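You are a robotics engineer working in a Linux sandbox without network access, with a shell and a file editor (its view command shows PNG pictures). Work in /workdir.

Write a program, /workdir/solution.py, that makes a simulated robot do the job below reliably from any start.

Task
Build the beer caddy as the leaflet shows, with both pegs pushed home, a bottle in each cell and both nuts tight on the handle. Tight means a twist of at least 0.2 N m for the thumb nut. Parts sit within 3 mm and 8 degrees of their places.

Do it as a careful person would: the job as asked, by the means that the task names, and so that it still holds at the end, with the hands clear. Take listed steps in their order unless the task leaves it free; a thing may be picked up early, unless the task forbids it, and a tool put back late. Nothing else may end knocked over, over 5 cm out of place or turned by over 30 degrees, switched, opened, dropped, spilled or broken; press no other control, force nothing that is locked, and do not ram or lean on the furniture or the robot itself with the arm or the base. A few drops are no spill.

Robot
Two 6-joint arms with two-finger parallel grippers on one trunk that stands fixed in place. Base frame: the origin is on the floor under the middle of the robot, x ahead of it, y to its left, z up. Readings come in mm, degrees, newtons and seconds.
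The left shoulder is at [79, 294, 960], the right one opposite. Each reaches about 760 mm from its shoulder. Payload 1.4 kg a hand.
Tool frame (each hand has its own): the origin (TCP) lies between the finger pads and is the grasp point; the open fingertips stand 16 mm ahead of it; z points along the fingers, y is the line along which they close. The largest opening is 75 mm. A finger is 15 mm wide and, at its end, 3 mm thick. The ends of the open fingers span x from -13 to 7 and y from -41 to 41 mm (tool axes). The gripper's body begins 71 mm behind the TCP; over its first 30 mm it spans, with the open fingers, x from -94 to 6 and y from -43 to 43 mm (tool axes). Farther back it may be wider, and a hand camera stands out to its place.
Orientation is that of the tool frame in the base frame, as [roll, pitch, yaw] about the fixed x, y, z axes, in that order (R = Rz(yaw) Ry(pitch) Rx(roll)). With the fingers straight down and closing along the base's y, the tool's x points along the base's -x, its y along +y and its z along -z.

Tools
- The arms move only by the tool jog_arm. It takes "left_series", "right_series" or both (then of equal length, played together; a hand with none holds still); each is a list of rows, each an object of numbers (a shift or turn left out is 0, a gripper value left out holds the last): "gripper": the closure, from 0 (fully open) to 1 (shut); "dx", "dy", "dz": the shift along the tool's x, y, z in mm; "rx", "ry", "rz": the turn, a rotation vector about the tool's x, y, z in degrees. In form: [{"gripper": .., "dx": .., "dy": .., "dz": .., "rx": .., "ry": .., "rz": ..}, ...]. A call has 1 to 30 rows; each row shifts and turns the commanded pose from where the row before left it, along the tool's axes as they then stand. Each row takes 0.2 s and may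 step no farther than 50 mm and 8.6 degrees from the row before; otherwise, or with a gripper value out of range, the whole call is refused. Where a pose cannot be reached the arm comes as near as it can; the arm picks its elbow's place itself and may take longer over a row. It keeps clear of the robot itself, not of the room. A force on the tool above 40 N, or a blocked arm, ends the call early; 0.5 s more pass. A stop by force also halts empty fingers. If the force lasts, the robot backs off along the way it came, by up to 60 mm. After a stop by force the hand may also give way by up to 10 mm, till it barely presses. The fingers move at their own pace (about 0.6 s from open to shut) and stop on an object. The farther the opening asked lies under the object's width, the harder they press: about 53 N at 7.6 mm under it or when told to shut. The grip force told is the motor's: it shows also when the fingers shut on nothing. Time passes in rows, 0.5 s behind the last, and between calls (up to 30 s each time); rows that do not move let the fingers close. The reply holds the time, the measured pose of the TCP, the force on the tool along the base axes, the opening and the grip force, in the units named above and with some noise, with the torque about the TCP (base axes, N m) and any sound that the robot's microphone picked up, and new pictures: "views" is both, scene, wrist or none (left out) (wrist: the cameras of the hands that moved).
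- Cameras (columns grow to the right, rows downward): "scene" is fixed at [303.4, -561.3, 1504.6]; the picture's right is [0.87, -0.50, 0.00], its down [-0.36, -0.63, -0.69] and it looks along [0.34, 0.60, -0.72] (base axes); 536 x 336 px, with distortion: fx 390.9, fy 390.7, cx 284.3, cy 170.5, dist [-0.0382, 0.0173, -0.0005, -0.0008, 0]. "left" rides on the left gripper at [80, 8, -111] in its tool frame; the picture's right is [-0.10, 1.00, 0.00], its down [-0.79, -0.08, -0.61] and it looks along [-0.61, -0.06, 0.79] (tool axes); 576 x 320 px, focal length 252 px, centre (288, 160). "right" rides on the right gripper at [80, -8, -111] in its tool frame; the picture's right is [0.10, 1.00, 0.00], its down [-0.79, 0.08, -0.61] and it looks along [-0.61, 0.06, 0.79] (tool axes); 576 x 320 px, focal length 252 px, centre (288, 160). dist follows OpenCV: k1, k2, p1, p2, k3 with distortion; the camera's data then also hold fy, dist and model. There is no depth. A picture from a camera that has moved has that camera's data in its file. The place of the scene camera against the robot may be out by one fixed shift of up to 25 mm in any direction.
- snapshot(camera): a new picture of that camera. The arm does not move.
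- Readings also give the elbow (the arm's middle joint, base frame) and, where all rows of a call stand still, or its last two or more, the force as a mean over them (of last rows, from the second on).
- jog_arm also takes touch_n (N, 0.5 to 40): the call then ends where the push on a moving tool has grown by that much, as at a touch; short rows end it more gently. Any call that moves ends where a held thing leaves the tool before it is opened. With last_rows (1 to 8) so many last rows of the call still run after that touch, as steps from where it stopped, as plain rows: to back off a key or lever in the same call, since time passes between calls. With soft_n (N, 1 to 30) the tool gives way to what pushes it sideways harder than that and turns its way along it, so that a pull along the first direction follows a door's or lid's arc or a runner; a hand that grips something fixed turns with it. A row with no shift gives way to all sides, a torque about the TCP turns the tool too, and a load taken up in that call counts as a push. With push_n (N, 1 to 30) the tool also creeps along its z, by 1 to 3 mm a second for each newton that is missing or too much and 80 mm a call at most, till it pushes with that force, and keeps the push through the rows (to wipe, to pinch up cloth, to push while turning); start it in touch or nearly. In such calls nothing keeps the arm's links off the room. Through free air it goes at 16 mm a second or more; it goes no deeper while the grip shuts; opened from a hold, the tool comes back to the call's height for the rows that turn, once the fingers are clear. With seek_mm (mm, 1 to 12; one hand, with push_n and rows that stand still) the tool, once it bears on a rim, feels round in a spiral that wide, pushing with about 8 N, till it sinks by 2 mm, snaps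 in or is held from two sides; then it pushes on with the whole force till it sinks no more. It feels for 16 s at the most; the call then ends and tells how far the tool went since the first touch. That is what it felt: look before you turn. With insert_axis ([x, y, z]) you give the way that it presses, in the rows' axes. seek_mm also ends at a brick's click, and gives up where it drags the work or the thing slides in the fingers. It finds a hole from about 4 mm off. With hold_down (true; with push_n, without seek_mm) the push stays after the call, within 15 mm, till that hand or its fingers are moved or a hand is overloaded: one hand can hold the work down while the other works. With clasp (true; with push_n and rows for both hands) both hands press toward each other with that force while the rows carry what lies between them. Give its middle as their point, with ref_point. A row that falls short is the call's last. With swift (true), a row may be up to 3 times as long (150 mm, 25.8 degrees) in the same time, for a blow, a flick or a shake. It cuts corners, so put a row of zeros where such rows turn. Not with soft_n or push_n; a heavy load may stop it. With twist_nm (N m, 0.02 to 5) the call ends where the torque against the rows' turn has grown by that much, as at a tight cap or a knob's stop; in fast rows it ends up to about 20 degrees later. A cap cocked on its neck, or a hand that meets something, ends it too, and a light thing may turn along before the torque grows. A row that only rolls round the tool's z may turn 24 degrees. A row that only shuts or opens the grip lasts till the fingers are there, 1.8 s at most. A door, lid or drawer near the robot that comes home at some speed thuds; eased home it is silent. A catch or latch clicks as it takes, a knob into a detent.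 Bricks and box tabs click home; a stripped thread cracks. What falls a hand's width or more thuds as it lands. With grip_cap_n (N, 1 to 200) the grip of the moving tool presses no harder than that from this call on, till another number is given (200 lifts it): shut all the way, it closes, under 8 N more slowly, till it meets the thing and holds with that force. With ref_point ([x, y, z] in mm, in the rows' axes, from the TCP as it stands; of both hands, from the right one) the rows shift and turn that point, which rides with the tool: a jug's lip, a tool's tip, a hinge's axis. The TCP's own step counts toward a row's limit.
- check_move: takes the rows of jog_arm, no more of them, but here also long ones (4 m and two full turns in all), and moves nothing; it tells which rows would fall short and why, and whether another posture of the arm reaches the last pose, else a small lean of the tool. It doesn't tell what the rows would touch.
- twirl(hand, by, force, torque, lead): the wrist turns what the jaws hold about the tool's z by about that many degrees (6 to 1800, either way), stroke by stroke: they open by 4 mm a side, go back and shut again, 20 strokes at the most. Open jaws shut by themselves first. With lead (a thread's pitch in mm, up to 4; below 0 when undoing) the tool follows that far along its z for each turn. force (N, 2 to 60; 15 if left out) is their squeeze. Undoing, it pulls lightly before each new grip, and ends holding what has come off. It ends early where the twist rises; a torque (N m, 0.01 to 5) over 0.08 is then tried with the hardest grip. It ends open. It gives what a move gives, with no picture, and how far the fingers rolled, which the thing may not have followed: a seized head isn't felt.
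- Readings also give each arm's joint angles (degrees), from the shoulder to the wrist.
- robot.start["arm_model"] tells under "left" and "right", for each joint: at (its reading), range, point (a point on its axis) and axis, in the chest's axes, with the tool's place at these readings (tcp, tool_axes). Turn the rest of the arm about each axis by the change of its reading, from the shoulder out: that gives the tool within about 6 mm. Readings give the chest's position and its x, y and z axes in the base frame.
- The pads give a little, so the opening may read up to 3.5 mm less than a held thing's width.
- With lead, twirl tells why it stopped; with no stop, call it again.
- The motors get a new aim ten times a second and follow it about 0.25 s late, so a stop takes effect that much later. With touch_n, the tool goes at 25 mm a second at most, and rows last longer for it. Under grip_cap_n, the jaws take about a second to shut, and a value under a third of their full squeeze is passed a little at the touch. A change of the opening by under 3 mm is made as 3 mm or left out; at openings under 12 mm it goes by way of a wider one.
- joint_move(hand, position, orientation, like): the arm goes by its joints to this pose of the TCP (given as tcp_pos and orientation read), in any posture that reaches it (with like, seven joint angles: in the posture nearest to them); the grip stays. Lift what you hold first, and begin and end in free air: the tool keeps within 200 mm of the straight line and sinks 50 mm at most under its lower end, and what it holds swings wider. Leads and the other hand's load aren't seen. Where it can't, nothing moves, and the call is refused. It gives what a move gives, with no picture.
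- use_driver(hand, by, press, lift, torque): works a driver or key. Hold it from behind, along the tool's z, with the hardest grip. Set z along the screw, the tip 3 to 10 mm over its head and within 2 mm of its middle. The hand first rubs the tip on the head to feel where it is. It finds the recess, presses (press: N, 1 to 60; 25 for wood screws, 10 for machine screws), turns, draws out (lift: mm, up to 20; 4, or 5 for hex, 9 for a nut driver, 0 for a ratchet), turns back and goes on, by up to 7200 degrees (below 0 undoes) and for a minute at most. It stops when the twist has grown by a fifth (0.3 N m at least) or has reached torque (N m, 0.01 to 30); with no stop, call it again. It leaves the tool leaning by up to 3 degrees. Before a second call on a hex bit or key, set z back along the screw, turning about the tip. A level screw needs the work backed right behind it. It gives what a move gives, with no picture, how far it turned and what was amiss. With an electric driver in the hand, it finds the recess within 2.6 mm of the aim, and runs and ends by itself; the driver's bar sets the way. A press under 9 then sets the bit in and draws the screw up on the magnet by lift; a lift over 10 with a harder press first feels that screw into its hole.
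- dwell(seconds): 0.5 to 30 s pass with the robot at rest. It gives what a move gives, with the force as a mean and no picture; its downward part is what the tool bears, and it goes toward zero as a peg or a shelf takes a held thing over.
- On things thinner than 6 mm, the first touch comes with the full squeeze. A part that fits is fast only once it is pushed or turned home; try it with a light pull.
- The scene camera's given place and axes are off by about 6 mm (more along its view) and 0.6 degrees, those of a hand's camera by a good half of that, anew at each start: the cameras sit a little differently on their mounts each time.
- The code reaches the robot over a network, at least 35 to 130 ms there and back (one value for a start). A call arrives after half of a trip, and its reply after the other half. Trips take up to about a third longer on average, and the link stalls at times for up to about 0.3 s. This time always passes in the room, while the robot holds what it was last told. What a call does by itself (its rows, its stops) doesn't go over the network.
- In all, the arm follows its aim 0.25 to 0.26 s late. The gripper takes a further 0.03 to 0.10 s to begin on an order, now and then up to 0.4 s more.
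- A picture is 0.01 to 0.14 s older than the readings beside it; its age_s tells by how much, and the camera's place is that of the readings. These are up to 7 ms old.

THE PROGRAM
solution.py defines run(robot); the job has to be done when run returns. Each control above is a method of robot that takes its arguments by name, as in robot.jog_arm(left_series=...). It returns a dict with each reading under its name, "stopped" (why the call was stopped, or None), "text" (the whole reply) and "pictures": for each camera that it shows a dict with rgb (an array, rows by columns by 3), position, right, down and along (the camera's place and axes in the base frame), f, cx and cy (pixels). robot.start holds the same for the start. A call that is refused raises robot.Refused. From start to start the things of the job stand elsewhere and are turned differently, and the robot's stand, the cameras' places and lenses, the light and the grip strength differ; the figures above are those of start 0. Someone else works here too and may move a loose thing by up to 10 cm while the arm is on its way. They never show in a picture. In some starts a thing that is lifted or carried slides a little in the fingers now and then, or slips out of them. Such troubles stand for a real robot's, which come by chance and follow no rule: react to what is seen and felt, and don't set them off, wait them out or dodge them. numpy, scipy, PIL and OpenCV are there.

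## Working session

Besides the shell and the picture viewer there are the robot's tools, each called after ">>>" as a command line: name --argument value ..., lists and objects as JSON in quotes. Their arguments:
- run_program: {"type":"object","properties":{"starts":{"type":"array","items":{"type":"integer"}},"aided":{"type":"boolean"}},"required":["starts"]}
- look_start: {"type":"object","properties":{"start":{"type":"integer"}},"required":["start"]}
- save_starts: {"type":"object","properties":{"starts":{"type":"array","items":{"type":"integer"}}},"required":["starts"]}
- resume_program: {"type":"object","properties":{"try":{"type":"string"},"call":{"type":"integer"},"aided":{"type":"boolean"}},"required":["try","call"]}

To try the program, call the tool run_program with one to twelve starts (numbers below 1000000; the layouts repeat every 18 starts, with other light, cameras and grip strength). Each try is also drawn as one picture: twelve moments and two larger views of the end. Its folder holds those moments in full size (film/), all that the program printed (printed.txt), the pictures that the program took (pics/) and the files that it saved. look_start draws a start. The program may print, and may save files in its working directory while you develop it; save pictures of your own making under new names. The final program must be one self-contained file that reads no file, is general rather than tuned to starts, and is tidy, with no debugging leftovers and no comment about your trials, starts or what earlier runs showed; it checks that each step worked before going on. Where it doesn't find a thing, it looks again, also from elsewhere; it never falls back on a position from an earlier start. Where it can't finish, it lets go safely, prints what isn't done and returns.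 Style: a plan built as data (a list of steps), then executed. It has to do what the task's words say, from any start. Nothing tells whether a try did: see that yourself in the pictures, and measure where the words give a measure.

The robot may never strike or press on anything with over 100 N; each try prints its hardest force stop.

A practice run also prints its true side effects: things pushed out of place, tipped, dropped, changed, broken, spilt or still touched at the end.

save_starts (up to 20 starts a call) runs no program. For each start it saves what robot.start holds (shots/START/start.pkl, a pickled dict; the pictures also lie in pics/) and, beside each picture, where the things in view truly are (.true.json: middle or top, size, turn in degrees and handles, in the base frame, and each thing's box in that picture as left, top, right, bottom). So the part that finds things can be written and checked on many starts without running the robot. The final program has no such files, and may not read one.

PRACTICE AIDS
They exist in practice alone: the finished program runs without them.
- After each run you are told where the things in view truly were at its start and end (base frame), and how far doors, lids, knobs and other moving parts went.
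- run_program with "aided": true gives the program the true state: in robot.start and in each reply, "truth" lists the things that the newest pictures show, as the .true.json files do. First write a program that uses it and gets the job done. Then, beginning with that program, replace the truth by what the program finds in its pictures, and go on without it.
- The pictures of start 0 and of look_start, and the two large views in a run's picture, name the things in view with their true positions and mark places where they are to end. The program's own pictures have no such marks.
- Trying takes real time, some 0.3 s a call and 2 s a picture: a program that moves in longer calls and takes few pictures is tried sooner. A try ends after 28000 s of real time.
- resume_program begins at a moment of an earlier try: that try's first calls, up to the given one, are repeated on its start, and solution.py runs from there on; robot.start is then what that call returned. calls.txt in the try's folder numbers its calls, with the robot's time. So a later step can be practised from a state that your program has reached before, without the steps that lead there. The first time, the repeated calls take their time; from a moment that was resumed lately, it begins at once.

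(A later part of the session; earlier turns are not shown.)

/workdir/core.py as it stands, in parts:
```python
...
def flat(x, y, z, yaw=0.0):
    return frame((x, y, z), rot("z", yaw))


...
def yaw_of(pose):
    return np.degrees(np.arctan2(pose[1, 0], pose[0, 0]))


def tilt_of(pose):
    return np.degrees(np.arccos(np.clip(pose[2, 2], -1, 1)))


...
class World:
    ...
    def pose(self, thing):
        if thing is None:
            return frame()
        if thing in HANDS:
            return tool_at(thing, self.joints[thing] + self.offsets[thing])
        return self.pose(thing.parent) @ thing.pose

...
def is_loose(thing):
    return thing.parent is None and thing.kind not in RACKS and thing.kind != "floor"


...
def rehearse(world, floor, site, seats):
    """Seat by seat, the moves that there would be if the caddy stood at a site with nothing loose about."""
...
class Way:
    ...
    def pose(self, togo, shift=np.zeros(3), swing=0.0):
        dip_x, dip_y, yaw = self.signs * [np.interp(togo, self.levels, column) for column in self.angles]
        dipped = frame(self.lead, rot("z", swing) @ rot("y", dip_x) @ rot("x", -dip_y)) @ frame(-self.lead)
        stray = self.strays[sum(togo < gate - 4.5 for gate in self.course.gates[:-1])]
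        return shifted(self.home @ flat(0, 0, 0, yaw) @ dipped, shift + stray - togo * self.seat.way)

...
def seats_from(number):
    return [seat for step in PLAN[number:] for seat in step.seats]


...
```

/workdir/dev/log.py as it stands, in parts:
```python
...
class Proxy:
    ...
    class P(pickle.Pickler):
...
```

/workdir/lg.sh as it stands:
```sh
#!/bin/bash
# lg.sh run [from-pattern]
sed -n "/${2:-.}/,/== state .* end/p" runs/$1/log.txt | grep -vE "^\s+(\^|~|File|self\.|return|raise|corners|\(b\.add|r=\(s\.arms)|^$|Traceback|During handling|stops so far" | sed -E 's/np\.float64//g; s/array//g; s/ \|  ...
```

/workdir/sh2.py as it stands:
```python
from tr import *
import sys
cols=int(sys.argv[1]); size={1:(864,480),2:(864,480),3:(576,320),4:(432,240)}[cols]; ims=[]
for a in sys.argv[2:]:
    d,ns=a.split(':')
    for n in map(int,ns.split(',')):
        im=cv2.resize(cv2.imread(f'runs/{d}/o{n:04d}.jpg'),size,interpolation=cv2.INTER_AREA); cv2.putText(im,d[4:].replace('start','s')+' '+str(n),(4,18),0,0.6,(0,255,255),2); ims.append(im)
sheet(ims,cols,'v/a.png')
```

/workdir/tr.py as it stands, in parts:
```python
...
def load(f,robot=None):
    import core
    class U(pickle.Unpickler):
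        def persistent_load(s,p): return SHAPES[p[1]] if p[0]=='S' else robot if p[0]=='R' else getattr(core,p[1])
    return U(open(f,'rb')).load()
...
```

```bash
cd /workdir && cat src/p6_planning.py; sed -n 265,282p src/p8_handling.py
```

```text
# ---------------------------------------------------------------- room to move, ways and viewpoints

LEVERS = np.array([8.0, 8.0, 7.0, 4.5, 3.2, 2.2])  # mm that the hand goes for a degree of each joint
ARMS_APART = 26.0  # the robot keeps this much more between its arms
TRUNK = (Shape().box((-300, 60), span(440), (0, 1100), ROBOT).box((-300, 163), span(1100), (780, 874), ROBOT)
         .box((0, 118), span(104, 300), (874, 1002), ROBOT).box((0, 118), span(104, -300), (874, 1002), ROBOT).finish())
# From the slat rack's middle: the bench; the wall, leaflet and brewing gear that border the work;
# and the space in which a bottle may stand that has not been found.
BENCH = Shape().box((-112, 600), (-1500, 225), (-60, -9), GREY).finish()
BORDER = (Shape().box((-600, 600), (225, 300), (-700, 900), GREY).box((520, 600), (-1500, 225), (0, 900), GREY)
          .prism([(345, 0), (440, 300), (520, 300), (520, 0)], 1, -500, 90, GREY)
          .box((178, 520), (-1500, -594), (0, 135), GREY).box((215, 520), (-1500, -680), (0, 300), GREY)
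          .box((-80, 178), (-1500, -612), (0, 18), GREY).finish())
UNSEEN = Shape().box(*WORKTOP.T, (0, 168), GREY).finish()


@functools.cache
def skin(shape, spacing):
    """Points all over a shape's surface."""
    points = [shape.corners]
    for piece in shape.solids:
        for a, b, c in piece.corners[ConvexHull(piece.corners).simplices]:
            n = int(2 * max(norm(a - b), norm(b - c), norm(c - a)) / spacing) + 1
            i, j = np.triu_indices(n + 1)
            points.append(a + np.outer(i, b - a) / n + np.outer(j - i, c - a) / n)
    points = np.vstack(points)
    first = np.unique(np.floor(points / spacing), axis=0, return_index=True)[1]
    return np.unique(np.vstack([shape.corners, points[first]]).round(1), axis=0)


def skins(bodies, spacing=11.0):
    return [apply(pose, skin(shape, spacing)) for shape, pose in bodies]


class Solids:
    """Bodies packed for quick questions about distances and lines of sight."""

    def __init__(self, bodies):
        pieces = [(number, piece, pose) for number, (shape, pose) in enumerate(bodies)
                  for piece in shape.solids if piece.material != HOLE]
        normals = [piece.normals @ pose[:3, :3].T for _, piece, pose in pieces]
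        offsets = [piece.offsets + turned @ pose[:3, 3] for (_, piece, pose), turned in zip(pieces, normals)]
        corners = [apply(pose, piece.corners) for _, piece, pose in pieces]
        self.low, self.high = np.array([c.min(0) for c in corners]), np.array([c.max(0) for c in corners])
        self.size, self.owner = len(bodies), np.array([number for number, *_ in pieces])
        self.counts = np.array([len(turned) for turned in normals])
        self.planes = np.c_[np.vstack(normals), -np.concatenate(offsets)].astype(np.float32)

    def near(self, points, reach):
        chosen = ((self.low < points.max(0) + reach) & (self.high > points.min(0) - reach)).all(1)
        counts = self.counts[chosen]
        return self.owner[chosen], self.planes[np.repeat(chosen, self.counts)], np.cumsum(counts) - counts

    def gaps(self, points, most=40.0):
        """For each body, how near the nearest of the points comes to it."""
        owner, planes, starts = self.near(points, most)
        gaps = np.full(self.size, most)
        if len(starts):
            heights = planes[:, :3] @ points.T.astype(np.float32) + planes[:, 3:]
            np.minimum.at(gaps, owner, np.maximum.reduceat(heights, starts).min(1))
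        return gaps

    def in_sight(self, eye, points):
        _, planes, starts = self.near(np.vstack([points, eye]), 0)
        if not len(starts):
            return np.ones(len(points), bool)
        rate = planes[:, :3] @ (points - eye - 2 * unit(points - eye)).T.astype(np.float32)
        cross = -(planes[:, :3] @ eye + planes[:, 3])[:, None] / np.where(np.abs(rate) < 1e-6, 1e-6, rate)
        entry = np.maximum.reduceat(np.where(rate < 0, cross, 0), starts)
        leave = np.minimum.reduceat(np.where(rate >= 0, cross, 1), starts)
        return ~(np.maximum(entry, 0) < np.minimum(leave, 1)).any(0)


class Room:
    """The space that one arm has among all that it must not touch.

    loaded: with what the hand carries; others: the joint angles to reckon with for the other arm."""

    def __init__(self, world, hand, opening=None, ignore=(), extra=(), loaded=True, others=None):
        self.world, self.hand, held = world, hand, world.held(hand)
        self.load = [(held.shape, held.pose)] if held and loaded else []
        self.gripper = gripper_bodies(hand, world.opening[hand] if opening is None else opening)
        self.parts = skins(self.gripper + self.load)
        self.things = [thing for thing in world.things if thing is not held and thing not in ignore]
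        self.bodies = [(thing.shape, world.pose(thing)) for thing in self.things] + list(extra)
        arm = [body for joints in ([world.joints[other(hand)]] if others is None else others)
               for body in world.arm_bodies(other(hand), joints, world.opening[other(hand)])]
        self.other_arm = slice(len(self.bodies), len(self.bodies) + len(arm))
        self.bodies += arm
        if world.bench is not None:
            self.bodies += [(BORDER, world.bench), (BENCH, world.bench)]
        unseen = [(UNSEEN, world.bench)] * (len(world.all("bottle")) < 4)
        if world.bench is None:
            unseen = [(UNSEEN, raised(AHEAD, 75))]
        self.solids, self.trunk = Solids(self.bodies + unseen), Solids([(TRUNK, frame())])
        self.overlooked = None

    def overlook(self, thing):
        """Until further notice, this thing is the one to be touched."""
        self.overlooked = self.things.index(thing) if thing in self.things else None

    def gaps(self, joints):
        tool = self.world.tool_for(self.hand, joints)
        _, places, axes = chain(self.hand, joints + self.world.offsets[self.hand])
        wrist = apply(link_frame(places[3], places[4], axes[1]), skin(SHAPES["wrist"], 16.0))
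        links = np.vstack([np.linspace(places[2], places[3], 7), places[4], (places[3] + places[4]) / 2])
        most = 40.0 + ARMS_APART * (self.other_arm.stop > self.other_arm.start)
        gaps = [self.solids.gaps(apply(tool, points), most) for points in self.parts]
        gaps = np.min(gaps + [self.solids.gaps(links, most + 42) - 42, self.solids.gaps(wrist, most + 6) - 6], axis=0)
        gaps[self.other_arm] -= ARMS_APART
        if self.overlooked is not None:
            gaps[self.overlooked] = gaps.max()
        as_read = apply(tool_at(self.hand, joints), np.vstack(self.parts[2:4]))  # the robot guards its body by the readings
        return np.append(gaps, min(self.trunk.gaps(as_read)[0] + 2, self.trunk.gaps(links, 85.0)[0] - 45))

    def clearance(self, joints):
        return float(self.gaps(joints).min())

    def judge(self, tools, margin=4.0):
        """The cost of having the tool at these poses, and the loose things that are in its way."""
        joints = [self.world.joints_to(self.hand, tool) for tool in tools]
        spare = min(map(joint_room, joints))
        if spare < margin - 1.5:
            return np.inf, []
        gaps = np.min([self.gaps(angles) for angles in joints], axis=0)
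        loose = [n for n, thing in enumerate(self.things) if is_loose(thing) and gaps[n] < margin + 3]
        free = np.delete(gaps, loose).min()
        cost = 4 / (min(spare, 20) + 1) + 6 / min(free, 20) + 3 * len(loose) if free >= margin else np.inf
        return cost, [self.things[n] for n in loose]

    def way_out(self, joints, enough=24.0):
        """Joint angles along the straight line that best leads the hand out of a tight place."""
        tool, now = self.world.tool_for(self.hand, joints), self.gaps(joints)
        best, back = (min(now.min(), enough), []), -tool[:3, 2]
        for direction in unit(np.vstack([back, UP, back + UP, back + UP + lift(ring(1.5, 8), 2, 0)])):
            way = []
            while len(way) < 15 and best[0] < enough - len(way) / 5:
                way = way + [self.world.joints_to(self.hand, shifted(tool, 10 * (len(way) + 1) * direction))]
                gaps = self.gaps(way[-1])
                if joint_room(way[-1]) < min(joint_room(joints), 0) or (gaps < np.minimum(now, 7) - 1.5).any():
                    break
                best = max(best, (min(gaps.min(), enough) - len(way) / 5, way), key=lambda entry: entry[0])
        return best[1]

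    def way(self, start, goal):
        """Joint angles that lead from start to goal by straight stretches, as clear of everything as can be."""
        if joint_room(goal) < -1.5:
            raise NoWay(f"the {self.hand} arm does not reach so far")
        out, back = [start] + self.way_out(start, 18), [goal] + self.way_out(goal, 18)
        way = self.search(start, goal, 22.0, 0)
        for margin in (22.0, 10.0):
            middle = None if way else self.search(out[-1], back[-1], margin, 400)
            way = out[:-1] + middle + back[-2::-1] if middle else way
        if not way:
            raise NoWay(f"the {self.hand} arm has no free way")
        return way

    def search(self, start, goal, margin, turns):
        ends = [(end, self.gaps(end) - 1.5) for end in (start, goal)]

        def tilt(joints):
            return tilt_of(self.world.tool_for(self.hand, joints) @ self.load[0][1]) if self.load else 0

        def reach(a, b):
            """How far along the stretch from a to b the arm is free."""
            length, share = max(norm((b - a) * LEVERS), 1e-6), 0.0
            while share < 1:
                joints = a + share * (b - a)
                need = np.min([gaps + margin / 150 * norm((joints - end) * LEVERS) for end, gaps in ends], axis=0)
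                spare = (self.gaps(joints) - np.minimum(need, margin)).min()
                if spare < 0 or tilt(joints) > most_tilt:
                    return max(share - 20 / length, 0.0)
                share += (spare + 6) / length
            return 1.0

        most_tilt = max(tilt(start), tilt(goal)) + 25
        if reach(start, goal) == 1:
            return [start, goal]
        trees, random = ([[start]], [[goal]]), self.world.random
        for turn in range(turns):
            aim = self.detour(start, goal, turn)
            branches = []
            for tree in trees[::1 if turn % 2 else -1]:
                branch = min(tree, key=lambda way: norm((way[-1] - aim) * LEVERS))
                share = reach(branch[-1], aim)
                aim = branch[-1] + share * (aim - branch[-1])
                branches.append(branch + [aim])
                if share > 0:
                    tree.append(branches[-1])
            if share == 1:
                first, second = branches[::1 if turn % 2 else -1]
                return shortened(first + second[-2::-1], reach, random)
        return None

    def detour(self, start, goal, turn):
        """Joint angles to try a way through: mostly higher than the straight stretch, wider each turn."""
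        random = self.world.random
        tool = between(tool_at(self.hand, start), tool_at(self.hand, goal), np.clip(random.uniform(-0.3, 1.3), 0, 1))
        size = random.uniform(0.2, 1) * min(1 + turn / 60, 3)
        shift = size * (random.normal(size=3) * 45 + 70 * UP)
        tool = frame(tool[:3, 3] + shift, from_rotvec(size * random.normal(size=3) * [5, 5, 12]) @ tool[:3, :3])
        return np.clip(joints_for(self.hand, tool), JOINT_LOW + [3, 3, 26, 3, 8, 3], JOINT_HIGH - [3, 3, 3, 3, 8, 3])


def shortened(way, reach, random):
    for _ in range(4):
        corners = [way[0]]
        for here, after in zip(way[1:], way[2:]):
            corners += [here] * bool(reach(corners[-1], after) < 1)
        way = corners + way[-1:]
        if len(way) <= 3:
            break
        i = random.integers(len(way) - 3)
        middle = (way[i + 1] + way[i + 2]) / 2
        if reach(way[i], middle) == 1 and reach(middle, way[i + 3]) == 1:
            way[i + 1:i + 3] = [middle]
    return way


class Outlook:
    """Chooses from where a hand's camera is to look."""

    def __init__(self, world, hand, **room):
        self.world, self.hand, self.room = world, hand, Room(world, hand, **room)
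        self.mount, self.solids = world.camera[hand].pose, Solids(Room(world, hand).bodies + [(TRUNK, frame())])
        self.screen = Solids([(shape, inv(self.mount) @ pose) for shape, pose in self.room.gripper[:3] + self.room.load])

    def shown(self, camera, points):
        local = apply(inv(camera), points)
        shown = (np.abs(local[:, :2]) < local[:, 2:] * [1.05, 0.57]).all(1) & (local[:, 2] > 50)
        shown[shown] = self.screen.in_sight(np.zeros(3), local[shown])
        shown[shown] = self.solids.in_sight(camera[:3, 3], points[shown])
        return shown

    def telling(self, camera, thing, point):
        """The information that a picture would give on a thing's shift and turn at a point."""
        pose = self.world.pose(thing)
        places, tangents, labels = thing.shape.edge_points(apply(inv(pose), camera[:3, 3]))
        places, tangents = apply(pose, places), tangents @ pose[:3, :3].T
        shown = self.shown(camera, places)
        rays, labels = places[shown] - camera[:3, 3], labels[shown]
        pull = np.cross(unit(rays), tangents[shown]) * 252 / (rays @ camera[:3, 2:3])
        effect = np.c_[pull, np.radians(np.cross(places[shown] - point, pull))]
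        weight = thing.shape.spacing / 10 / (0.12 + 0.015 * np.bincount(labels, minlength=1)[labels])
        return (effect.T * weight) @ effect + np.eye(6) * 1e-3

    def choose(self, point, cost, farthest=420):
        """Joint angles from which the camera faces a point, in the order of their cost."""
        world, random, found = self.world, self.world.random, []

        def judge(sight):
            azimuth, elevation, distance, across, down, roll = sight
            line = rot("z", azimuth) @ rot("y", elevation)
            turn = line @ rot("y", 90) @ rot("z", 90 + roll) @ rot("y", across) @ rot("x", down)
            camera = frame(point - distance * line[:, 0], turn)
            joints = world.joints_to(self.hand, camera @ inv(self.mount))
            if joint_room(joints) > 4 and distance > 110 and self.room.clearance(joints) > 24:
                way = norm((joints - world.joints[self.hand]) * LEVERS)
                found.append((cost(camera) + way / 4000, tuple(sight), joints))

        for _ in range(4000):
            if len(found) < 50:
                judge(random.uniform([-120, 5, 130, -38, -22, -40], [120, 85, farthest, 38, 22, 40]))
        for _ in range(70 * bool(found)):
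            best = sorted(found, key=lambda entry: entry[0])[random.integers(min(3, len(found)))]
            judge(best[1] + random.normal(size=6) * [8, 6, 20, 8, 6, 10])
        return [joints for *_, joints in sorted(found, key=lambda entry: entry[0])]

    def on_pair(self, thing, bases, point, weights):
        """Views that tell most on how a thing's point stands to the others; weights tell what matters."""
        known = np.linalg.inv(self.world.doubt(thing, bases[0], point) + np.eye(6) * 1e-4)

        def cost(camera):
            noise = np.linalg.inv(self.telling(camera, thing, point))
            noise += np.linalg.inv(sum(self.telling(camera, base, point) for base in bases))
            ray = point - camera[:3, 3]
            noise[:3, :3] += (ray @ ray * np.eye(3) + 30 * np.outer(ray, ray)) * 0.0005 ** 2
            return np.log(np.diag(np.linalg.inv(known + np.linalg.inv(noise))) @ np.square(weights)) / 2

        return self.choose(point, cost)

    def on_points(self, points, weights):
        """Views that show most of some points, and from near."""
        def cost(camera):
            nearness = np.minimum(330 / np.linalg.norm(points - camera[:3, 3], axis=1), 1) ** 2
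            return -np.log((weights * nearness) @ self.shown(camera, points) + 1e-3)

        return self.choose(points[self.world.random.choice(len(points), p=weights / weights.sum())], cost)
    uses are those moves; needed tells that the thing is moved for their sake alone, if only
    to where their hand can fetch it. Of a thing that is in a hand, only the second half counts."""
    kind, pose, random = thing.kind, world.pose(thing), world.random
    rooms = {hand: gripper_room(world, hand, kind, ignore=[thing]) for hand in HANDS}
    takes = [Move(0, hand, thing, inv(thing.pose), None, None) for hand in HANDS if world.held(hand) is thing]
    takes = takes or [move for hand in HANDS for move in takes_of(rooms[hand], thing, pose)]
    takes.sort(key=lambda move: move.cost)
    strangers = [hand for hand in HANDS if any(use.hand == hand for use in uses) and all(move.hand != hand for move in takes)]
    things, taboo = Solids(rooms["left"].bodies[:-1]), Solids(list(taboo) + [(TRUNK, frame())])
    points, (low, high) = skin(thing.shape, 11.0), WORKTOP + [(25, 0), (0, 0)]
    best, tried = Move(np.inf, *[None] * 5), 0
    for turn in range(4000 * bool(takes)):
        spot = world.bench @ flat(*random.uniform(low, high), -points[:, 2].min(), random.uniform(0, 360))
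        placed = apply(spot, points)
        if (apply(inv(world.bench), placed)[:, 0].min() < low[0] or things.gaps(placed).min() < 32 - turn / 250
                or taboo.gaps(placed).min() < 14):
            continue
        gives = [move._replace(cost=move.cost + give.cost + norm(spot[:3, 3] - pose[:3, 3]) / 1000, give=give)
```

```bash
cd /workdir && export OMP_NUM_THREADS=1 && cat > u6.py <<'E'
from tr import *
import core,sys,time
core.log=lambda *a:None
b,n=load(sys.argv[1]); w=b.world; F=w.pose(b.floor)
for t in w.things: P=w.pose(t); print(t.kind,P[:3,3].round(),round(yaw_of(P)),round(tilt_of(P)),is_loose(t),getattr(t.parent,'kind',t.parent),t.seat and t.seat.kind)
seats=seats_from(3)
for site in [flat(500,-30,740,122),flat(470,-30,740,110),flat(520,-40,740,95)]:
    print([round(m[0].cost,1) if m else None for m in rehearse(w,b.floor,site,seats[:6])])
E
python u6.py runs/032_start6/s0091.pkl; cat tr.py; grep -n "def is_loose" -A6 src/*.py; grep -n "def members" -A6 src/*.py
```

```text
handle [465.  25. 740.] 103 0 True None None
peg [ 543. -197.  749.] -106 0 True None None
nut [ 442. -103.  740.] 0 0 True None None
slat rack [453. 223. 740.] 1 0 False None None
slat [401. 222. 744.] -89 0 False slat rack None
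slat [453. 223. 744.] -89 0 False slat rack None
forked divider [506. 224. 744.] -89 0 False slat rack None
board rack [637. 244. 740.] 1 0 False slat rack None
end board [ 594. -110.  744.] 90 0 False floor end board
end board [595.  23. 744.] -90 0 False floor end board
floor [594. -44. 740.] 90 0 False None None
divider stand [ 462. -304.  740.] 1 0 False None None
notched divider [ 462. -304.  744.] 1 0 False divider stand None
bottle [ 709. -183.  740.] 0 0 True None None
bottle [732. -65. 740.] -11 0 True None None
bottle [ 626. -278.  740.] 1 0 True None None
nut [ 482. -396.  740.] 0 0 True None None
peg [ 482. -219.  749.] 113 0 True None None
[None, None, None, None, None, None]
[None, None, None, None, None, None]
[None, None, None, None, None, None]
from core import *
import json,glob,pickle
np.set_printoptions(precision=2,suppress=True,linewidth=200)
NAME={'caddy floor':'floor','locking peg':'peg','side slat':'slat','handle bar':'handle','stubby bottle':'bottle','thumb nut':'nut'}
def truth(s):
    out={}
    for f in glob.glob(f'/workdir/shots/{s%18}/pics/*.true.json'):
        for t in json.load(open(f))['things']: out[(t['name'],tuple(t['centre']))]=t
    res=[]
    for t in out.values():
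        n=NAME.get(t['name'],t['name']); c=np.array(t['centre'],float); z=t['foot_top_z'][0]
        res.append((n,flat(c[0],c[1],z if n!='peg' else 749,t['yaw'])))
        if n=='forked divider': res+=[('slat rack',flat(c[0]-52,c[1],740)),('board rack',flat(c[0]+131,c[1]+20,740))]
        if n=='notched divider': res.append(('divider stand',flat(c[0],c[1],740)))
    return res
def draw(w,hand,view,s=1.5,only=None):
    things,bodies=w.bodies(hand)
    E=Edges(view,w.pose(w.camera[hand]),bodies,[i for i,t in enumerate(things) if only is None or t in only])
    im=cv2.resize(view.rgb[:,:,::-1].copy(),None,fx=s,fy=s,interpolation=cv2.INTER_CUBIC)
    if len(E.pixel):
        E.measure(3); ch=np.arange(len(E.pixel)); wt=E.nearest(ch,ch*0.,0.9)[1]
        for p,x in zip(E.pixel,wt):
            cv2.circle(im,tuple(np.round(((p+0.5)*s-0.5)*8).astype(int)),7,(0,0,255) if x<0.3 else (0,255,0),-1,cv2.LINE_AA,3)
    return np.ascontiguousarray(im[::-1,::-1])
def sheet(ims,cols,out):
    ims=list(ims)
    while len(ims)%cols: ims.append(ims[0]*0)
    cv2.imwrite(out,np.vstack([np.hstack(ims[j:j+cols]) for j in range(0,len(ims),cols)]))
def align(w,tr):
    A=frame()
    for lim in(70,70,40,20,10):
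        pr=[]
        for t in w.things:
            P=A@w.pose(t); c=[(norm(T[:3,3]-P[:3,3]),i) for i,(n,T) in enumerate(tr) if n==t.kind]
            if c and min(c)[0]<lim: pr.append((w.pose(t)[:2,3],tr[min(c)[1]][1][:2,3]))
        if len(pr)<2: break
        a,b=np.array(pr).transpose(1,0,2); da,db=a-a.mean(0),b-b.mean(0)
        ang=np.degrees(np.arctan2((da[:,0]*db[:,1]-da[:,1]*db[:,0]).sum(),(da*db).sum()))
        A=flat(*b.mean(0),0,ang)@flat(*-a.mean(0),0)
    return A
def compare(w,tr):
    out=[];left=list(tr); A=align(w,tr); worst=0
    for t in w.things:
        P=A@w.pose(t); c=[(norm(T[:3,3]-P[:3,3]),i) for i,(n,T) in enumerate(left) if n==t.kind]
        if not c: out.append(f'EXTRA {t.kind} {P[:3,3].round()}'); continue
        d,i=min(c)
        if d>15: out.append(f'FALSE {t.kind} {P[:3,3].round()} d={d:.0f}')
        else: n,T=left.pop(i); worst=max(worst,d)
    return out+['worst %.1f'%worst,'MISSING '+' '.join(n for n,T in left if n not in('slat','end board','forked divider','board rack','notched divider'))]
def plot(series,title='',size=(420,300),line=False):
    """series: list of (x,y[,colour])"""
    W,H=size; im=np.full((H,W,3),255,np.uint8); xs=np.concatenate([s[0] for s in series]); ys=np.concatenate([s[1] for s in series])
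    x0,x1,y0,y1=xs.min(),xs.max()+1e-9,ys.min(),ys.max()+1e-9
    P=lambda x,y:(int(40+(x-x0)/(x1-x0)*(W-50)),int(H-20-(y-y0)/(y1-y0)*(H-45)))
    if x0<0<x1: cv2.line(im,P(0,y0),P(0,y1),(200,200,200))
    if y0<0<y1: cv2.line(im,P(x0,0),P(x1,0),(200,200,200))
    for k,s in enumerate(series):
        c=[(200,0,0),(0,0,220),(0,150,0),(0,0,0),(200,0,200),(0,160,200)][k%6]; pts=[P(x,y) for x,y in zip(s[0],s[1])]
        for p in pts: cv2.circle(im,p,2,c,-1)
        if line: cv2.polylines(im,[np.array(pts)],False,c)
    for t,p in((title,(45,14)),('%.3g'%y1,(0,30)),('%.3g'%y0,(0,H-22)),('%.3g'%x0,(35,H-4)),('%.3g'%x1,(W-45,H-4))): cv2.putText(im,t,p,0,0.42,(0,0,0))
    return im
def load(f,robot=None):
    import core
    class U(pickle.Unpickler):
        def persistent_load(s,p): return SHAPES[p[1]] if p[0]=='S' else robot if p[0]=='R' else getattr(core,p[1])
    return U(open(f,'rb')).load()
def loadview(f):
    w,hand,rgb,fl,watched=load(f); return w,hand,View(dict(rgb=rgb,f=fl,cx=288,cy=160)),watched
src/p5_finding.py:155:def is_loose(thing):
src/p5_finding.py-156-    return thing.parent is None and thing.kind not in RACKS and thing.kind != "floor"
src/p5_finding.py-157-
src/p5_finding.py-158-
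src/p5_finding.py-159-def members(world, root):
src/p5_finding.py-160-    return [root] + [thing for thing in world.things if thing.parent is root]
src/p5_finding.py-161-
src/p5_finding.py:159:def members(world, root):
src/p5_finding.py-160-    return [root] + [thing for thing in world.things if thing.parent is root]
src/p5_finding.py-161-
src/p5_finding.py-162-
src/p5_finding.py-163-def root_of(world, thing):
src/p5_finding.py-164-    """The thing on the bench, or in a hand, that carries this one."""
src/p5_finding.py-165-    return root_of(world, thing.parent) if thing.parent in world.things else thing
```

```bash
cd /workdir && W=200 ./lg.sh 032_start6 | grep "look " | head -70; cat src/p5_finding.py
```

```text
 look 0 left 1.9s | missing end board floor bottle nut
 look 0 right 1.1s divide:0.23/19 notche:0.13/26 peg:0.06/5 peg:0.11/6 | missing bottle nut
 look 2 right 0.8s divide:0.01/11 notche:0.02/49 peg:0.08/13
 look 4 left 0.2s end bo:0.79/50
 look 6 left 0.1s 
 look 7 right 0.4s peg:0.02/8 | missing peg
 look 10 left 0.3s | missing peg
 look 12 left 0.4s | missing peg
 look 14 left 0.6s slat:0.36/7 slat:0.16/27 forked:0.36/58 board :0.48/21 divide:0.47/17 notche:0.14/29
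 look 16 left 0.1s end bo:0.83/55
 look 18 left 0.1s end bo:0.86/64
 look 22 left 0.1s end bo:0.87/57
 look 24 right 0.2s bottle:0.30/18
 look 26 left 0.1s end bo:0.89/57
 look 28 right 0.3s end bo:0.84/78 bottle:0.18/69 | missing bottle
 look 30 right 0.2s end bo:0.87/92 | missing bottle
 look 32 right 0.1s end bo:0.80/98 | missing bottle
 look 38 right 0.2s end bo:0.82/74 | missing bottle
 look 42 left 0.1s end bo:0.79/10 | missing bottle
 look 43 right 0.2s end bo:0.84/83 | missing bottle
 look 46 right 0.2s | missing bottle
 look 48 left 0.2s | missing bottle
 look 50 left 0.2s peg:0.45/5 | missing bottle
 look 52 right 0.1s | missing bottle
 look 54 left 0.2s | missing bottle
 look 56 left 0.1s end bo:0.72/54 | missing bottle
 look 58 left 0.1s end bo:0.83/67 | missing bottle
 look 62 left 0.1s end bo:0.73/64 | missing bottle
 look 66 left 0.1s end bo:0.88/62 | missing bottle
 look 68 right 0.2s end bo:0.92/89 | missing bottle
 look 70 right 0.1s board :0.59/7 end bo:0.91/81 | missing bottle
 look 72 right 0.2s end bo:0.92/81 | missing bottle
 look 86 right 0.2s end bo:0.91/65 | missing bottle
 look 90 left 0.1s end bo:0.87/54 | missing bottle
 look 91 right 0.1s end bo:0.85/81 | missing bottle
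 look 92 left 0.1s | missing bottle
 look 93 right 0.1s | missing bottle
 look 94 left 0.1s | missing bottle
 look 95 right 0.1s | missing bottle
 look 96 left 0.1s | missing bottle
 look 97 right 0.1s | missing bottle
 look 98 left 0.1s | missing bottle
 look 99 right 0.1s | missing bottle
 look 100 left 0.1s | missing bottle
 look 101 right 0.1s | missing bottle
 look 102 left 0.1s | missing bottle
 look 103 right 0.1s | missing bottle
 look 104 left 0.1s | missing bottle
 look 105 right 0.1s | missing bottle
 look 106 left 0.1s | missing bottle
 look 107 right 0.1s | missing bottle
 look 109 left 0.2s 
 look 110 left 0.1s 
 look 111 right 0.1s 
 look 113 right 0.1s 


# ---------------------------------------------------------------- finding and following things

# What is looked for: its colour, how many there are, the turns to try, and its members as
# (kind, x, y, z, yaw). The parts that stand in racks are looked for together with their racks.
Sought = namedtuple("Sought", "material count yaws members")
SOUGHT = [
    Sought(GREEN, 1, range(-9, 10, 3), [
        ("slat rack", 0, 0, 0, 0), ("slat", -52, 0, 4, -90), ("slat", 0, 0, 4, -90),
        ("forked divider", 52, 0, 4, -90), ("board rack", 183, 20, 0, 0),
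        ("end board", 183, -12, 4, 90), ("end board", 183, 52, 4, -90)]),
    Sought(PALE, 1, range(0, 180, 9), [("floor", 0, 0, 0, 0)]),
    Sought(BROWN, 1, range(-15, 16, 5), [("divider stand", 0, 0, 0, 0), ("notched divider", 0, 0, 4, 0)]),
    Sought(BRASS, 4, [0], [("bottle", 0, 0, 0, 0)]),
    Sought(BROWN, 1, range(0, 180, 6), [("handle", 0, 0, 0, 0)]),
    Sought(BROWN, 2, range(0, 360, 15), [("peg", 0, 0, 9, 0)]),
    Sought(BRASS, 2, [0], [("nut", 0, 0, 0, 0)]),
]
RACKS = ("slat rack", "board rack", "divider stand")
WORKTOP = np.array([(-112.0, -660.0), (385.0, 225.0)])  # corners, from the slat rack's middle
AHEAD = flat(390, 290, BENCH_Z)  # until that rack is found: puts the worktop squarely before the robot
ON_BENCH = spread(1, z=0.04, tilt=0.03, yaw=0.7)  # how a thing slides on the bench
SLID = np.array([1.5, 0.02, 1.5, 0.05, 2.0, 0.05])  # how it slides between the fingers, along the tool's axes


def soft(values, width):
    return 0.5 + 0.5 * np.tanh(values / (2 * width))


def colour_maps(view, free):
    """For each material, how well each pixel's colour suits it, judged against the grey bench."""
    logs = np.log(cv2.GaussianBlur(view.rgb.astype(np.float32), (0, 0), 0.8) + 8)
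    hues = np.stack([logs[..., 0] - logs[..., 2], logs[..., 1] - logs[..., 0]], axis=2)
    grey = free & (np.abs(hues[..., 0] - 0.07) < 0.2) & (np.abs(hues[..., 1] + 0.03) < 0.1)
    warm, green = np.moveaxis(hues - (np.median(hues[grey], axis=0) if grey.any() else 0), 2, 0)
    red, wood = -green - 0.39 * warm, soft(warm - 0.2, 0.04)
    glare = soft(logs[..., :2].min(2) - 5.42, 0.03) * soft(warm - 0.02, 0.02)
    greens = cv2.morphologyEx(soft(green - 0.09, 0.02), cv2.MORPH_CLOSE, np.ones((7, 7)))
    return {GREEN: greens,
            PALE: np.maximum(glare, wood * soft(0.03 - red, 0.012) * soft(0.75 - warm, 0.05)),
            BROWN: soft(warm - 0.36, 0.06) * soft(red + 0.003, 0.012) * soft(0.36 - red, 0.02),
            BRASS: np.maximum(glare, wood * soft(-0.04 - red, 0.015))}


def template(sought, random):
    """Points inside the pieces of the sought colour, and a fence of points round them."""
    pieces = [apply(flat(*place), piece.corners) for kind, *place in sought.members
              for piece in SHAPES[kind].solids if piece.material == sought.material]
    inside = np.vstack([random.dirichlet(np.full(len(corners), 1.5 / len(corners)), 48 // len(pieces)) @ corners
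                        for corners in pieces])
    corners = np.vstack(pieces)
    swollen = (corners[:, None, :2] + ring(6.0, 8)).reshape(-1, 2)
    hull = swollen[ConvexHull(swollen).vertices]
    hull = np.vstack([hull, hull[:1]])
    run = np.r_[0, np.cumsum(np.linalg.norm(np.diff(hull, axis=0), axis=1))]
    fence = np.c_[tuple(np.interp(np.arange(24) * run[-1] / 24, run, column) for column in hull.T)]
    return np.vstack([inside, lift(fence, 2, corners[:, 2].min()), lift(fence, 2, corners[:, 2].max())])


def colour_guesses(world, view, camera, sought, colour, hits):
    """Poses on the bench at which the sought thing's colour fills its outline, with scores, best first."""
    points = template(sought, world.random)
    inside = points[:-48]
    middle = inside[np.linalg.norm(inside - inside.mean(0), axis=1).argmin()]
    known = (hits.owner >= 0) & (hits.material == sought.material)
    rows, columns = np.nonzero((colour > 0.6) & ~known)
    rays = view.rays(np.c_[columns, rows]) @ camera[:3, :3].T
    rays = rays[rays[:, 2] < -0.1]
    places = camera[:2, 3] + rays[:, :2] * (BENCH_Z + middle[2] - camera[2, 3]) / rays[:, 2:]
    low, high = ((170, -480), (870, 520)) if world.bench is None else world.bench[:2, 3] + WORKTOP
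    places = np.unique(np.round(places[((places > low) & (places < high)).all(1)] / 3) * 3, axis=0)
    places = world.random.permutation(places)[:30000 // max(len(sought.yaws), 10)]
    to_camera = inv(camera).astype(np.float32)

    def score(places, yaw):
        local = (points - [*middle[:2], 0]) @ (to_camera[:3, :3] @ rot("z", yaw)).T
        seen = (apply(to_camera, lift(places, 2, BENCH_Z))[:, None] + local).astype(np.float32)
        pixels = view.project(seen)
        column, row = np.moveaxis(np.clip(np.rint(pixels), 0, view.size - 1).astype(int), 2, 0)
        hidden = ~view.holds(pixels, 0) | known[row, column]
        hidden |= (hits.owner[row, column] >= 0) & (hits.depth[row, column] < seen[..., 2])
        values = colour[row, column]
        filled = np.where(hidden, 0.3, values)[:, :-48].mean(1)
        fence = np.where(hidden, 0.2, values)[:, -48:].reshape(len(places), 2, 24).min(1).mean(1)
        return filled - 1.5 * fence

    if not len(places):
        return
    scores = np.array([score(places, yaw) for yaw in sought.yaws])
    while scores.max() > 0.4:
        turn, best = np.unravel_index(scores.argmax(), scores.shape)
        near = places[best] + world.random.normal(size=(150, 2)) * 3
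        yaws = [sought.yaws[turn] + step for step in ((-6, -3, 0, 3, 6) if len(sought.yaws) > 1 else (0,))]
        fine = np.array([score(near, yaw) for yaw in yaws])
        step, nearest = np.unravel_index(fine.argmax(), fine.shape)
        yield flat(*near[nearest], BENCH_Z, yaws[step]) @ frame((-middle[0], -middle[1], 0)), fine.max()
        alike = np.abs(wrap(np.array(sought.yaws) - sought.yaws[turn], 180)) < 40
        scores[np.ix_(alike, np.linalg.norm(places - places[best], axis=1) < 30)] = 0


def try_guess(world, hand, view, sought, pose, colour_score):
    """Keeps a guess if the picture shows the edges of such a thing there."""
    before = world.snapshot()
    (kind, *place), *others = sought.members
    group = [world.add(kind, pose @ flat(*place), EXACT)]
    camera, errors = world.locate(world.camera[hand])
    ray = pose[:3, 3] - camera[:3, 3]
    errors = carried(errors, ray)
    errors[:3] -= np.outer(ray / ray[2], errors[2])
    errors[3:5] = 0
    world.tie(group[0], errors)
    world.loosen(group[0], ON_BENCH * [6, 6, 1, 1, 1, 0 if len(sought.yaws) == 1 else 7])
    for kind, *place in others:
        doubt = spread(3, z=0.04, tilt=0.03, yaw=0.5) if kind in RACKS else spread(1, tilt=0.4, yaw=0.4)
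        group.append(world.add(kind, flat(*place), doubt, group[0]))
    scores = np.array([(0, 0), *world.fit(hand, view, group).values()])
    there = world.pose(group[0])[:2, 3]
    crowded = any(thing.parent is None and thing not in group and norm(thing.pose[:2, 3] - there) < 20
                  for thing in world.things)
    agreement, outline = scores.T
    if (crowded or outline.sum() < 5 or (agreement[outline > 25] < 0.4).any()
            or np.average(agreement, weights=outline) < 0.76 - 0.25 * colour_score):
        world.restore(before)
        return False
    if group[0].kind == "slat rack":
        world.bench = world.pose(group[0])
    return True


def missing(world):
    return [sought for sought in SOUGHT if len(world.all(sought.members[-1][0])) < sought.count]


def find_missing(world, hand, view):
    """Looks through a view for all that has not been found yet or has been lost."""
    hits = None
    for sought in missing(world):
        for _ in range(sought.count):
            camera = world.pose(world.camera[hand])
            if hits is None:
                grid = np.mgrid[1:view.size[1]:3, 1:view.size[0]:3]
                coarse = cast(view, camera, world.bodies(hand)[1], grid[::-1].reshape(2, -1).T.astype(float))
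                fine = np.ix_(np.arange(view.size[1]) // 3, np.arange(view.size[0]) // 3)
                hits = Hits(*(column.reshape(grid[0].shape)[fine] for column in coarse[:3]), None, None)
                colours = colour_maps(view, hits.material == GREY)
            guesses = colour_guesses(world, view, camera, sought, colours[sought.material], hits)
            if not any(try_guess(world, hand, view, sought, *guess) for guess in itertools.islice(guesses, 4)):
                break
            hits = None
            if sought not in missing(world):
                break


def is_loose(thing):
    return thing.parent is None and thing.kind not in RACKS and thing.kind != "floor"


def members(world, root):
    return [root] + [thing for thing in world.things if thing.parent is root]


def root_of(world, thing):
    """The thing on the bench, or in a hand, that carries this one."""
    return root_of(world, thing.parent) if thing.parent in world.things else thing


def mean_score(scores, things):
    """The mean agreement of some things, and the amount of their outline."""
    agreement, outline = np.array([(0, 1e-6)] + [scores[thing] for thing in things if thing in scores]).T
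    return np.average(agreement, weights=outline), outline.sum()


def unsettle(world, root, mm):
    """Allows that a thing has slid by so much, on the bench or between the fingers."""
    if root.parent is None:
        world.loosen(root, ON_BENCH * [mm, mm, 1, 1, 1, mm])
    else:
        world.loosen(root, SLID * mm / 2, world.pose(root.parent))


def fit_widely(world, hand, view, group):
    """Fits a group; what agrees badly is tried again with more doubt, and the better fit is kept."""
    before, families = world.snapshot(), {}
    for thing in group:
        families.setdefault(root_of(world, thing), []).append(thing)
    scores = world.fit(hand, view, group)
    for mm in (4, 12):
        poor = [root for root, family in families.items()
                for agreement, outline in [mean_score(scores, family)] if agreement < 0.58 and outline > 8]
        if not poor:
            break
        best, doubted = world.snapshot(), sum((families[root] for root in poor), [])
        world.restore(before)
        world.loosen(world.flex[hand], FLEX * mm / 6)
        for root in poor:
            unsettle(world, root, mm)
        wider = world.fit(hand, view, group)
        if (mean_score(wider, doubted)[0] > max(mean_score(scores, doubted)[0] + 0.1, 0.5)
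                and mean_score(wider, group)[0] > mean_score(scores, group)[0]):
            scores = wider
        else:
            world.restore(best)
    return scores


def absorb(world, hand, view, watched=()):
    """Learns what a view shows; gives the agreement and the outline seen for each thing in it."""
    if world.held(hand) is None:
        world.fit(hand, view, world.fingers[hand], 0.6)
    steady = [thing for thing in world.things if thing not in watched and not is_loose(thing)]
    scores = fit_widely(world, hand, view, steady) if steady else {}
    for thing in list(watched) + [thing for thing in world.things if is_loose(thing) and thing not in watched]:
        scores.update(fit_widely(world, hand, view, [thing]))
    for root in [thing for thing in world.things if thing.parent is None]:
        family = members(world, root)
        agreement, outline = mean_score(scores, family)
        if agreement > 0.5:
            root.misses = 0
        elif agreement < 0.33 and outline > 6:
            root.misses += 2 if agreement < 0.15 and outline > 40 else 1
        as_found = any([kind for kind, *_ in sought.members] == [thing.kind for thing in family] for sought in SOUGHT)
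        if root.misses >= 2 and as_found:
            world.things = [thing for thing in world.things if thing not in family]
    find_missing(world, hand, view)
    world.bench = world.pose(world.all("slat rack")[0]) if world.all("slat rack") else None
    return scores
```

```bash
cd /workdir && python sh2.py 2 032_start6:24,28,46,48,50,52,54,109
```

```text
(no output)
```

View /workdir/v/a.png

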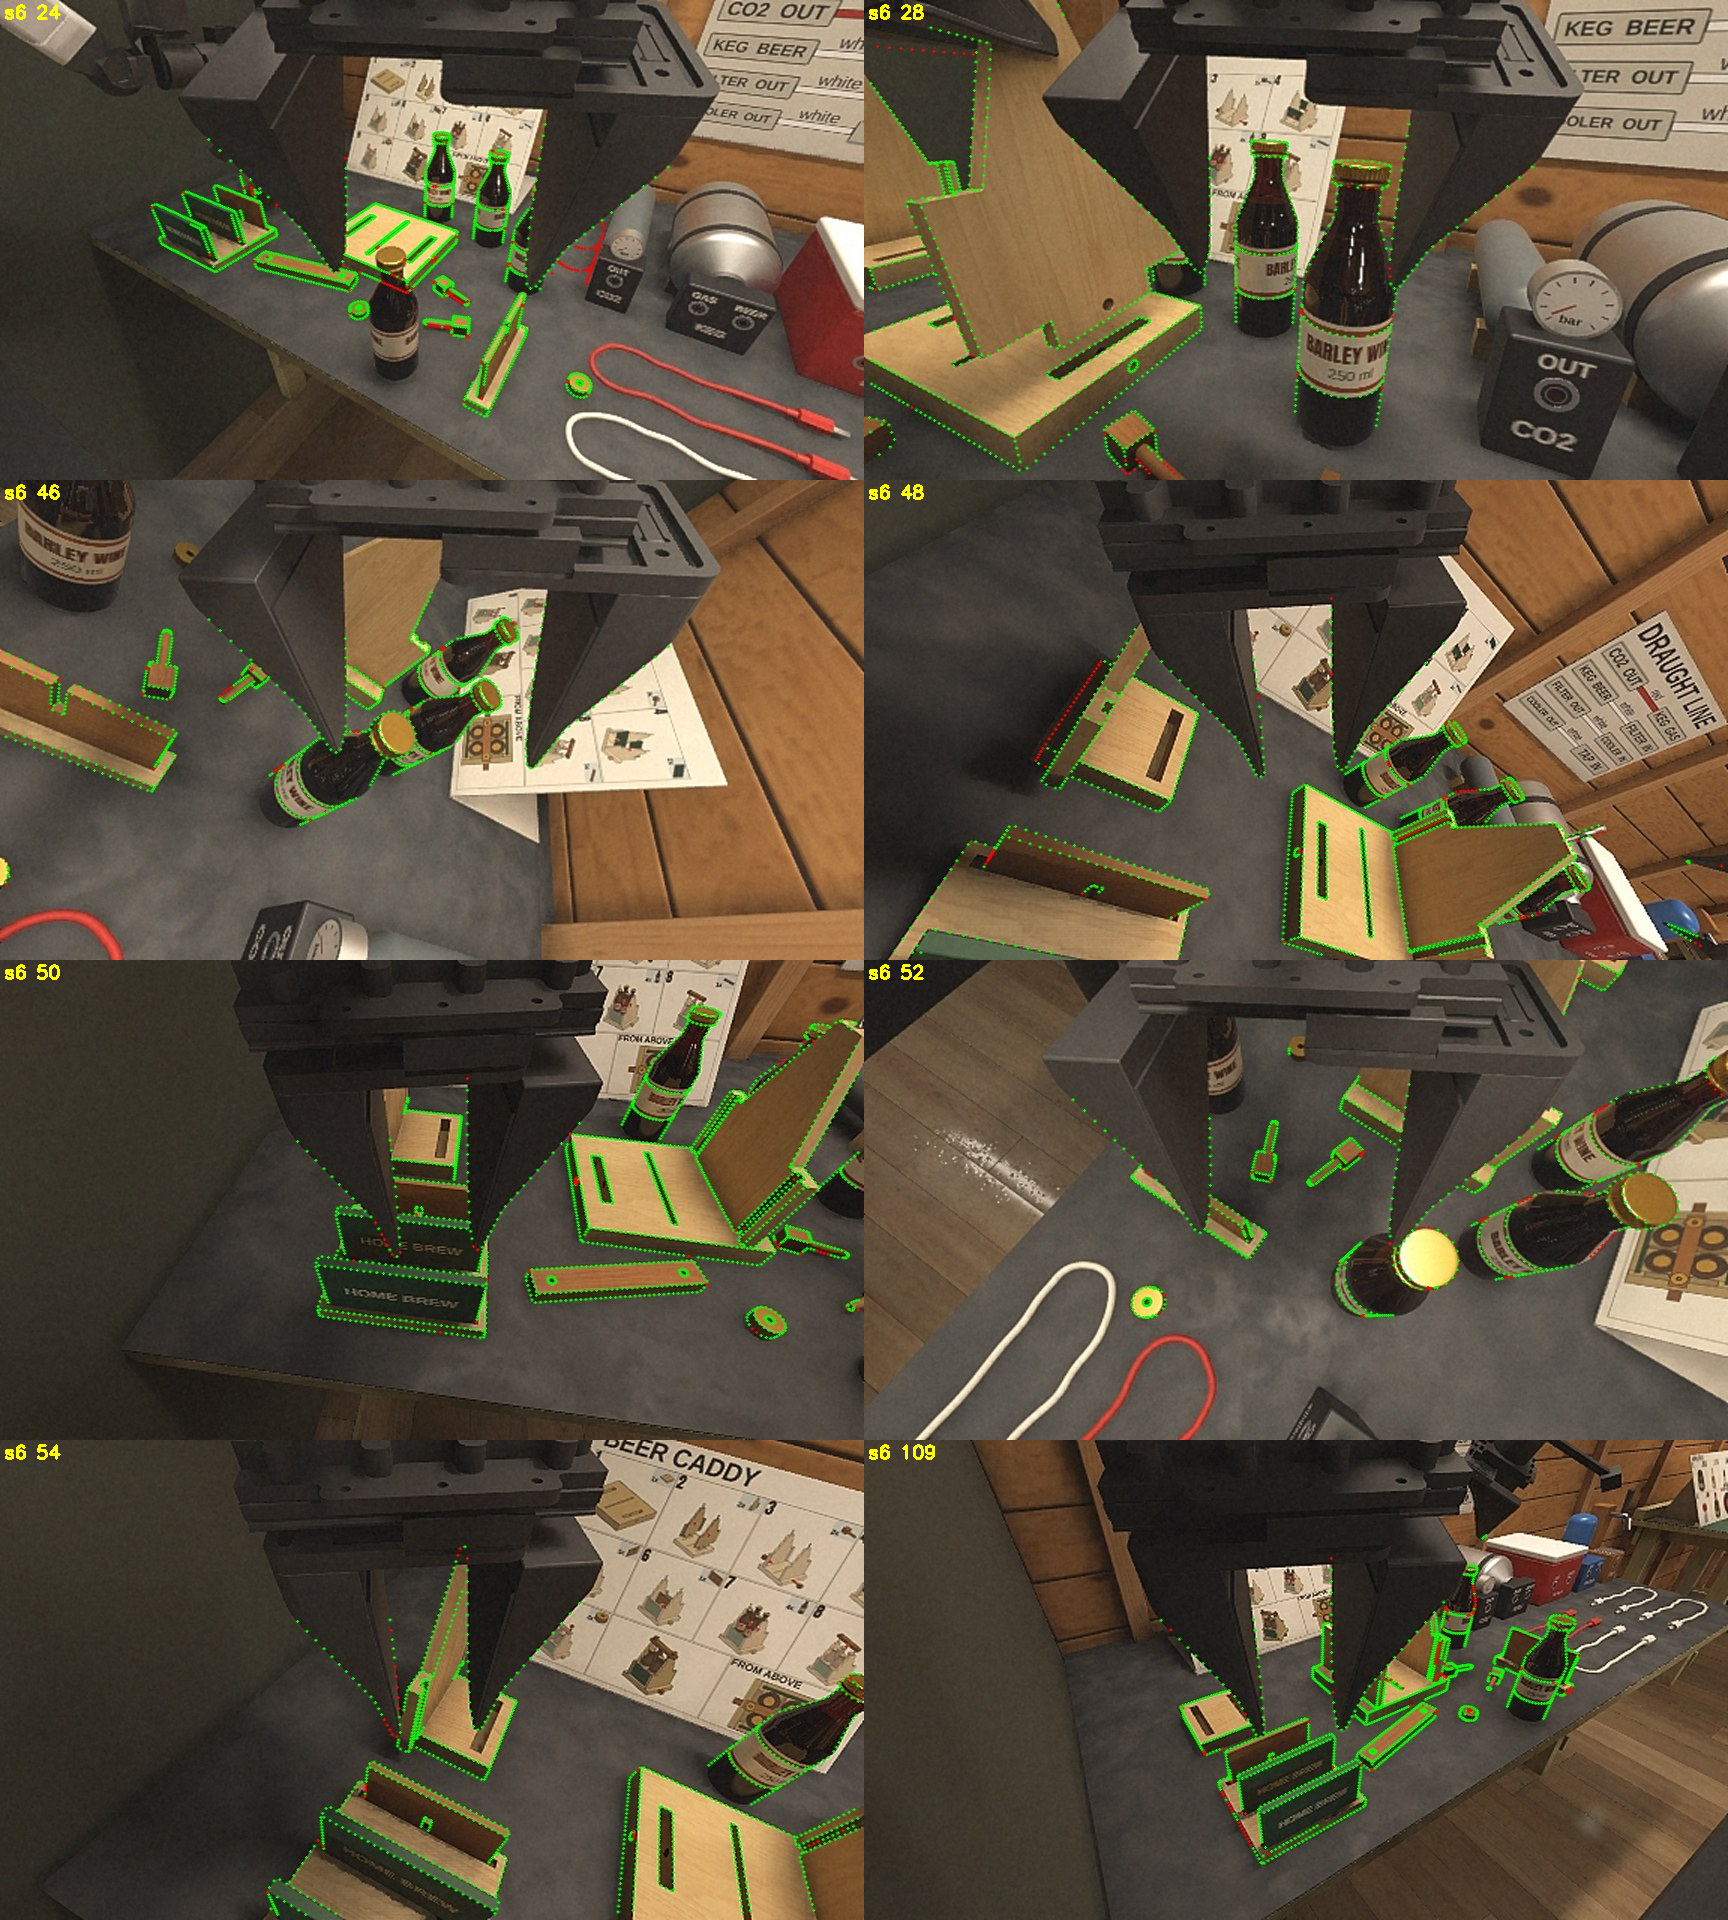

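```bash
cd /workdir && python sh2.py 2 032_start6:0,2,7,14; cat t6.py; ls shots shots/6 shots/6/pics
```

```text
from tr import *
import time
ims=[]
for s in range(18):
    r=pickle.load(open(f'shots/{s}/start.pkl','rb')); w=World(); w.read(r); t=time.time()
    for h in HANDS:
        v=View(r['pictures'][h]); absorb(w,h,v)
    print(s,'%.1f'%(time.time()-t),compare(w,truth(s)))
shots:
0
1
10
11
12
13
14
15
16
17
2
3
4
5
6
7
8
9

shots/6:
pics
start.pkl

shots/6/pics:
000_left.json
000_left.png
000_left.true.json
000_right.json
000_right.png
000_right.true.json
000_scene.json
000_scene.png
000_scene.true.json
```

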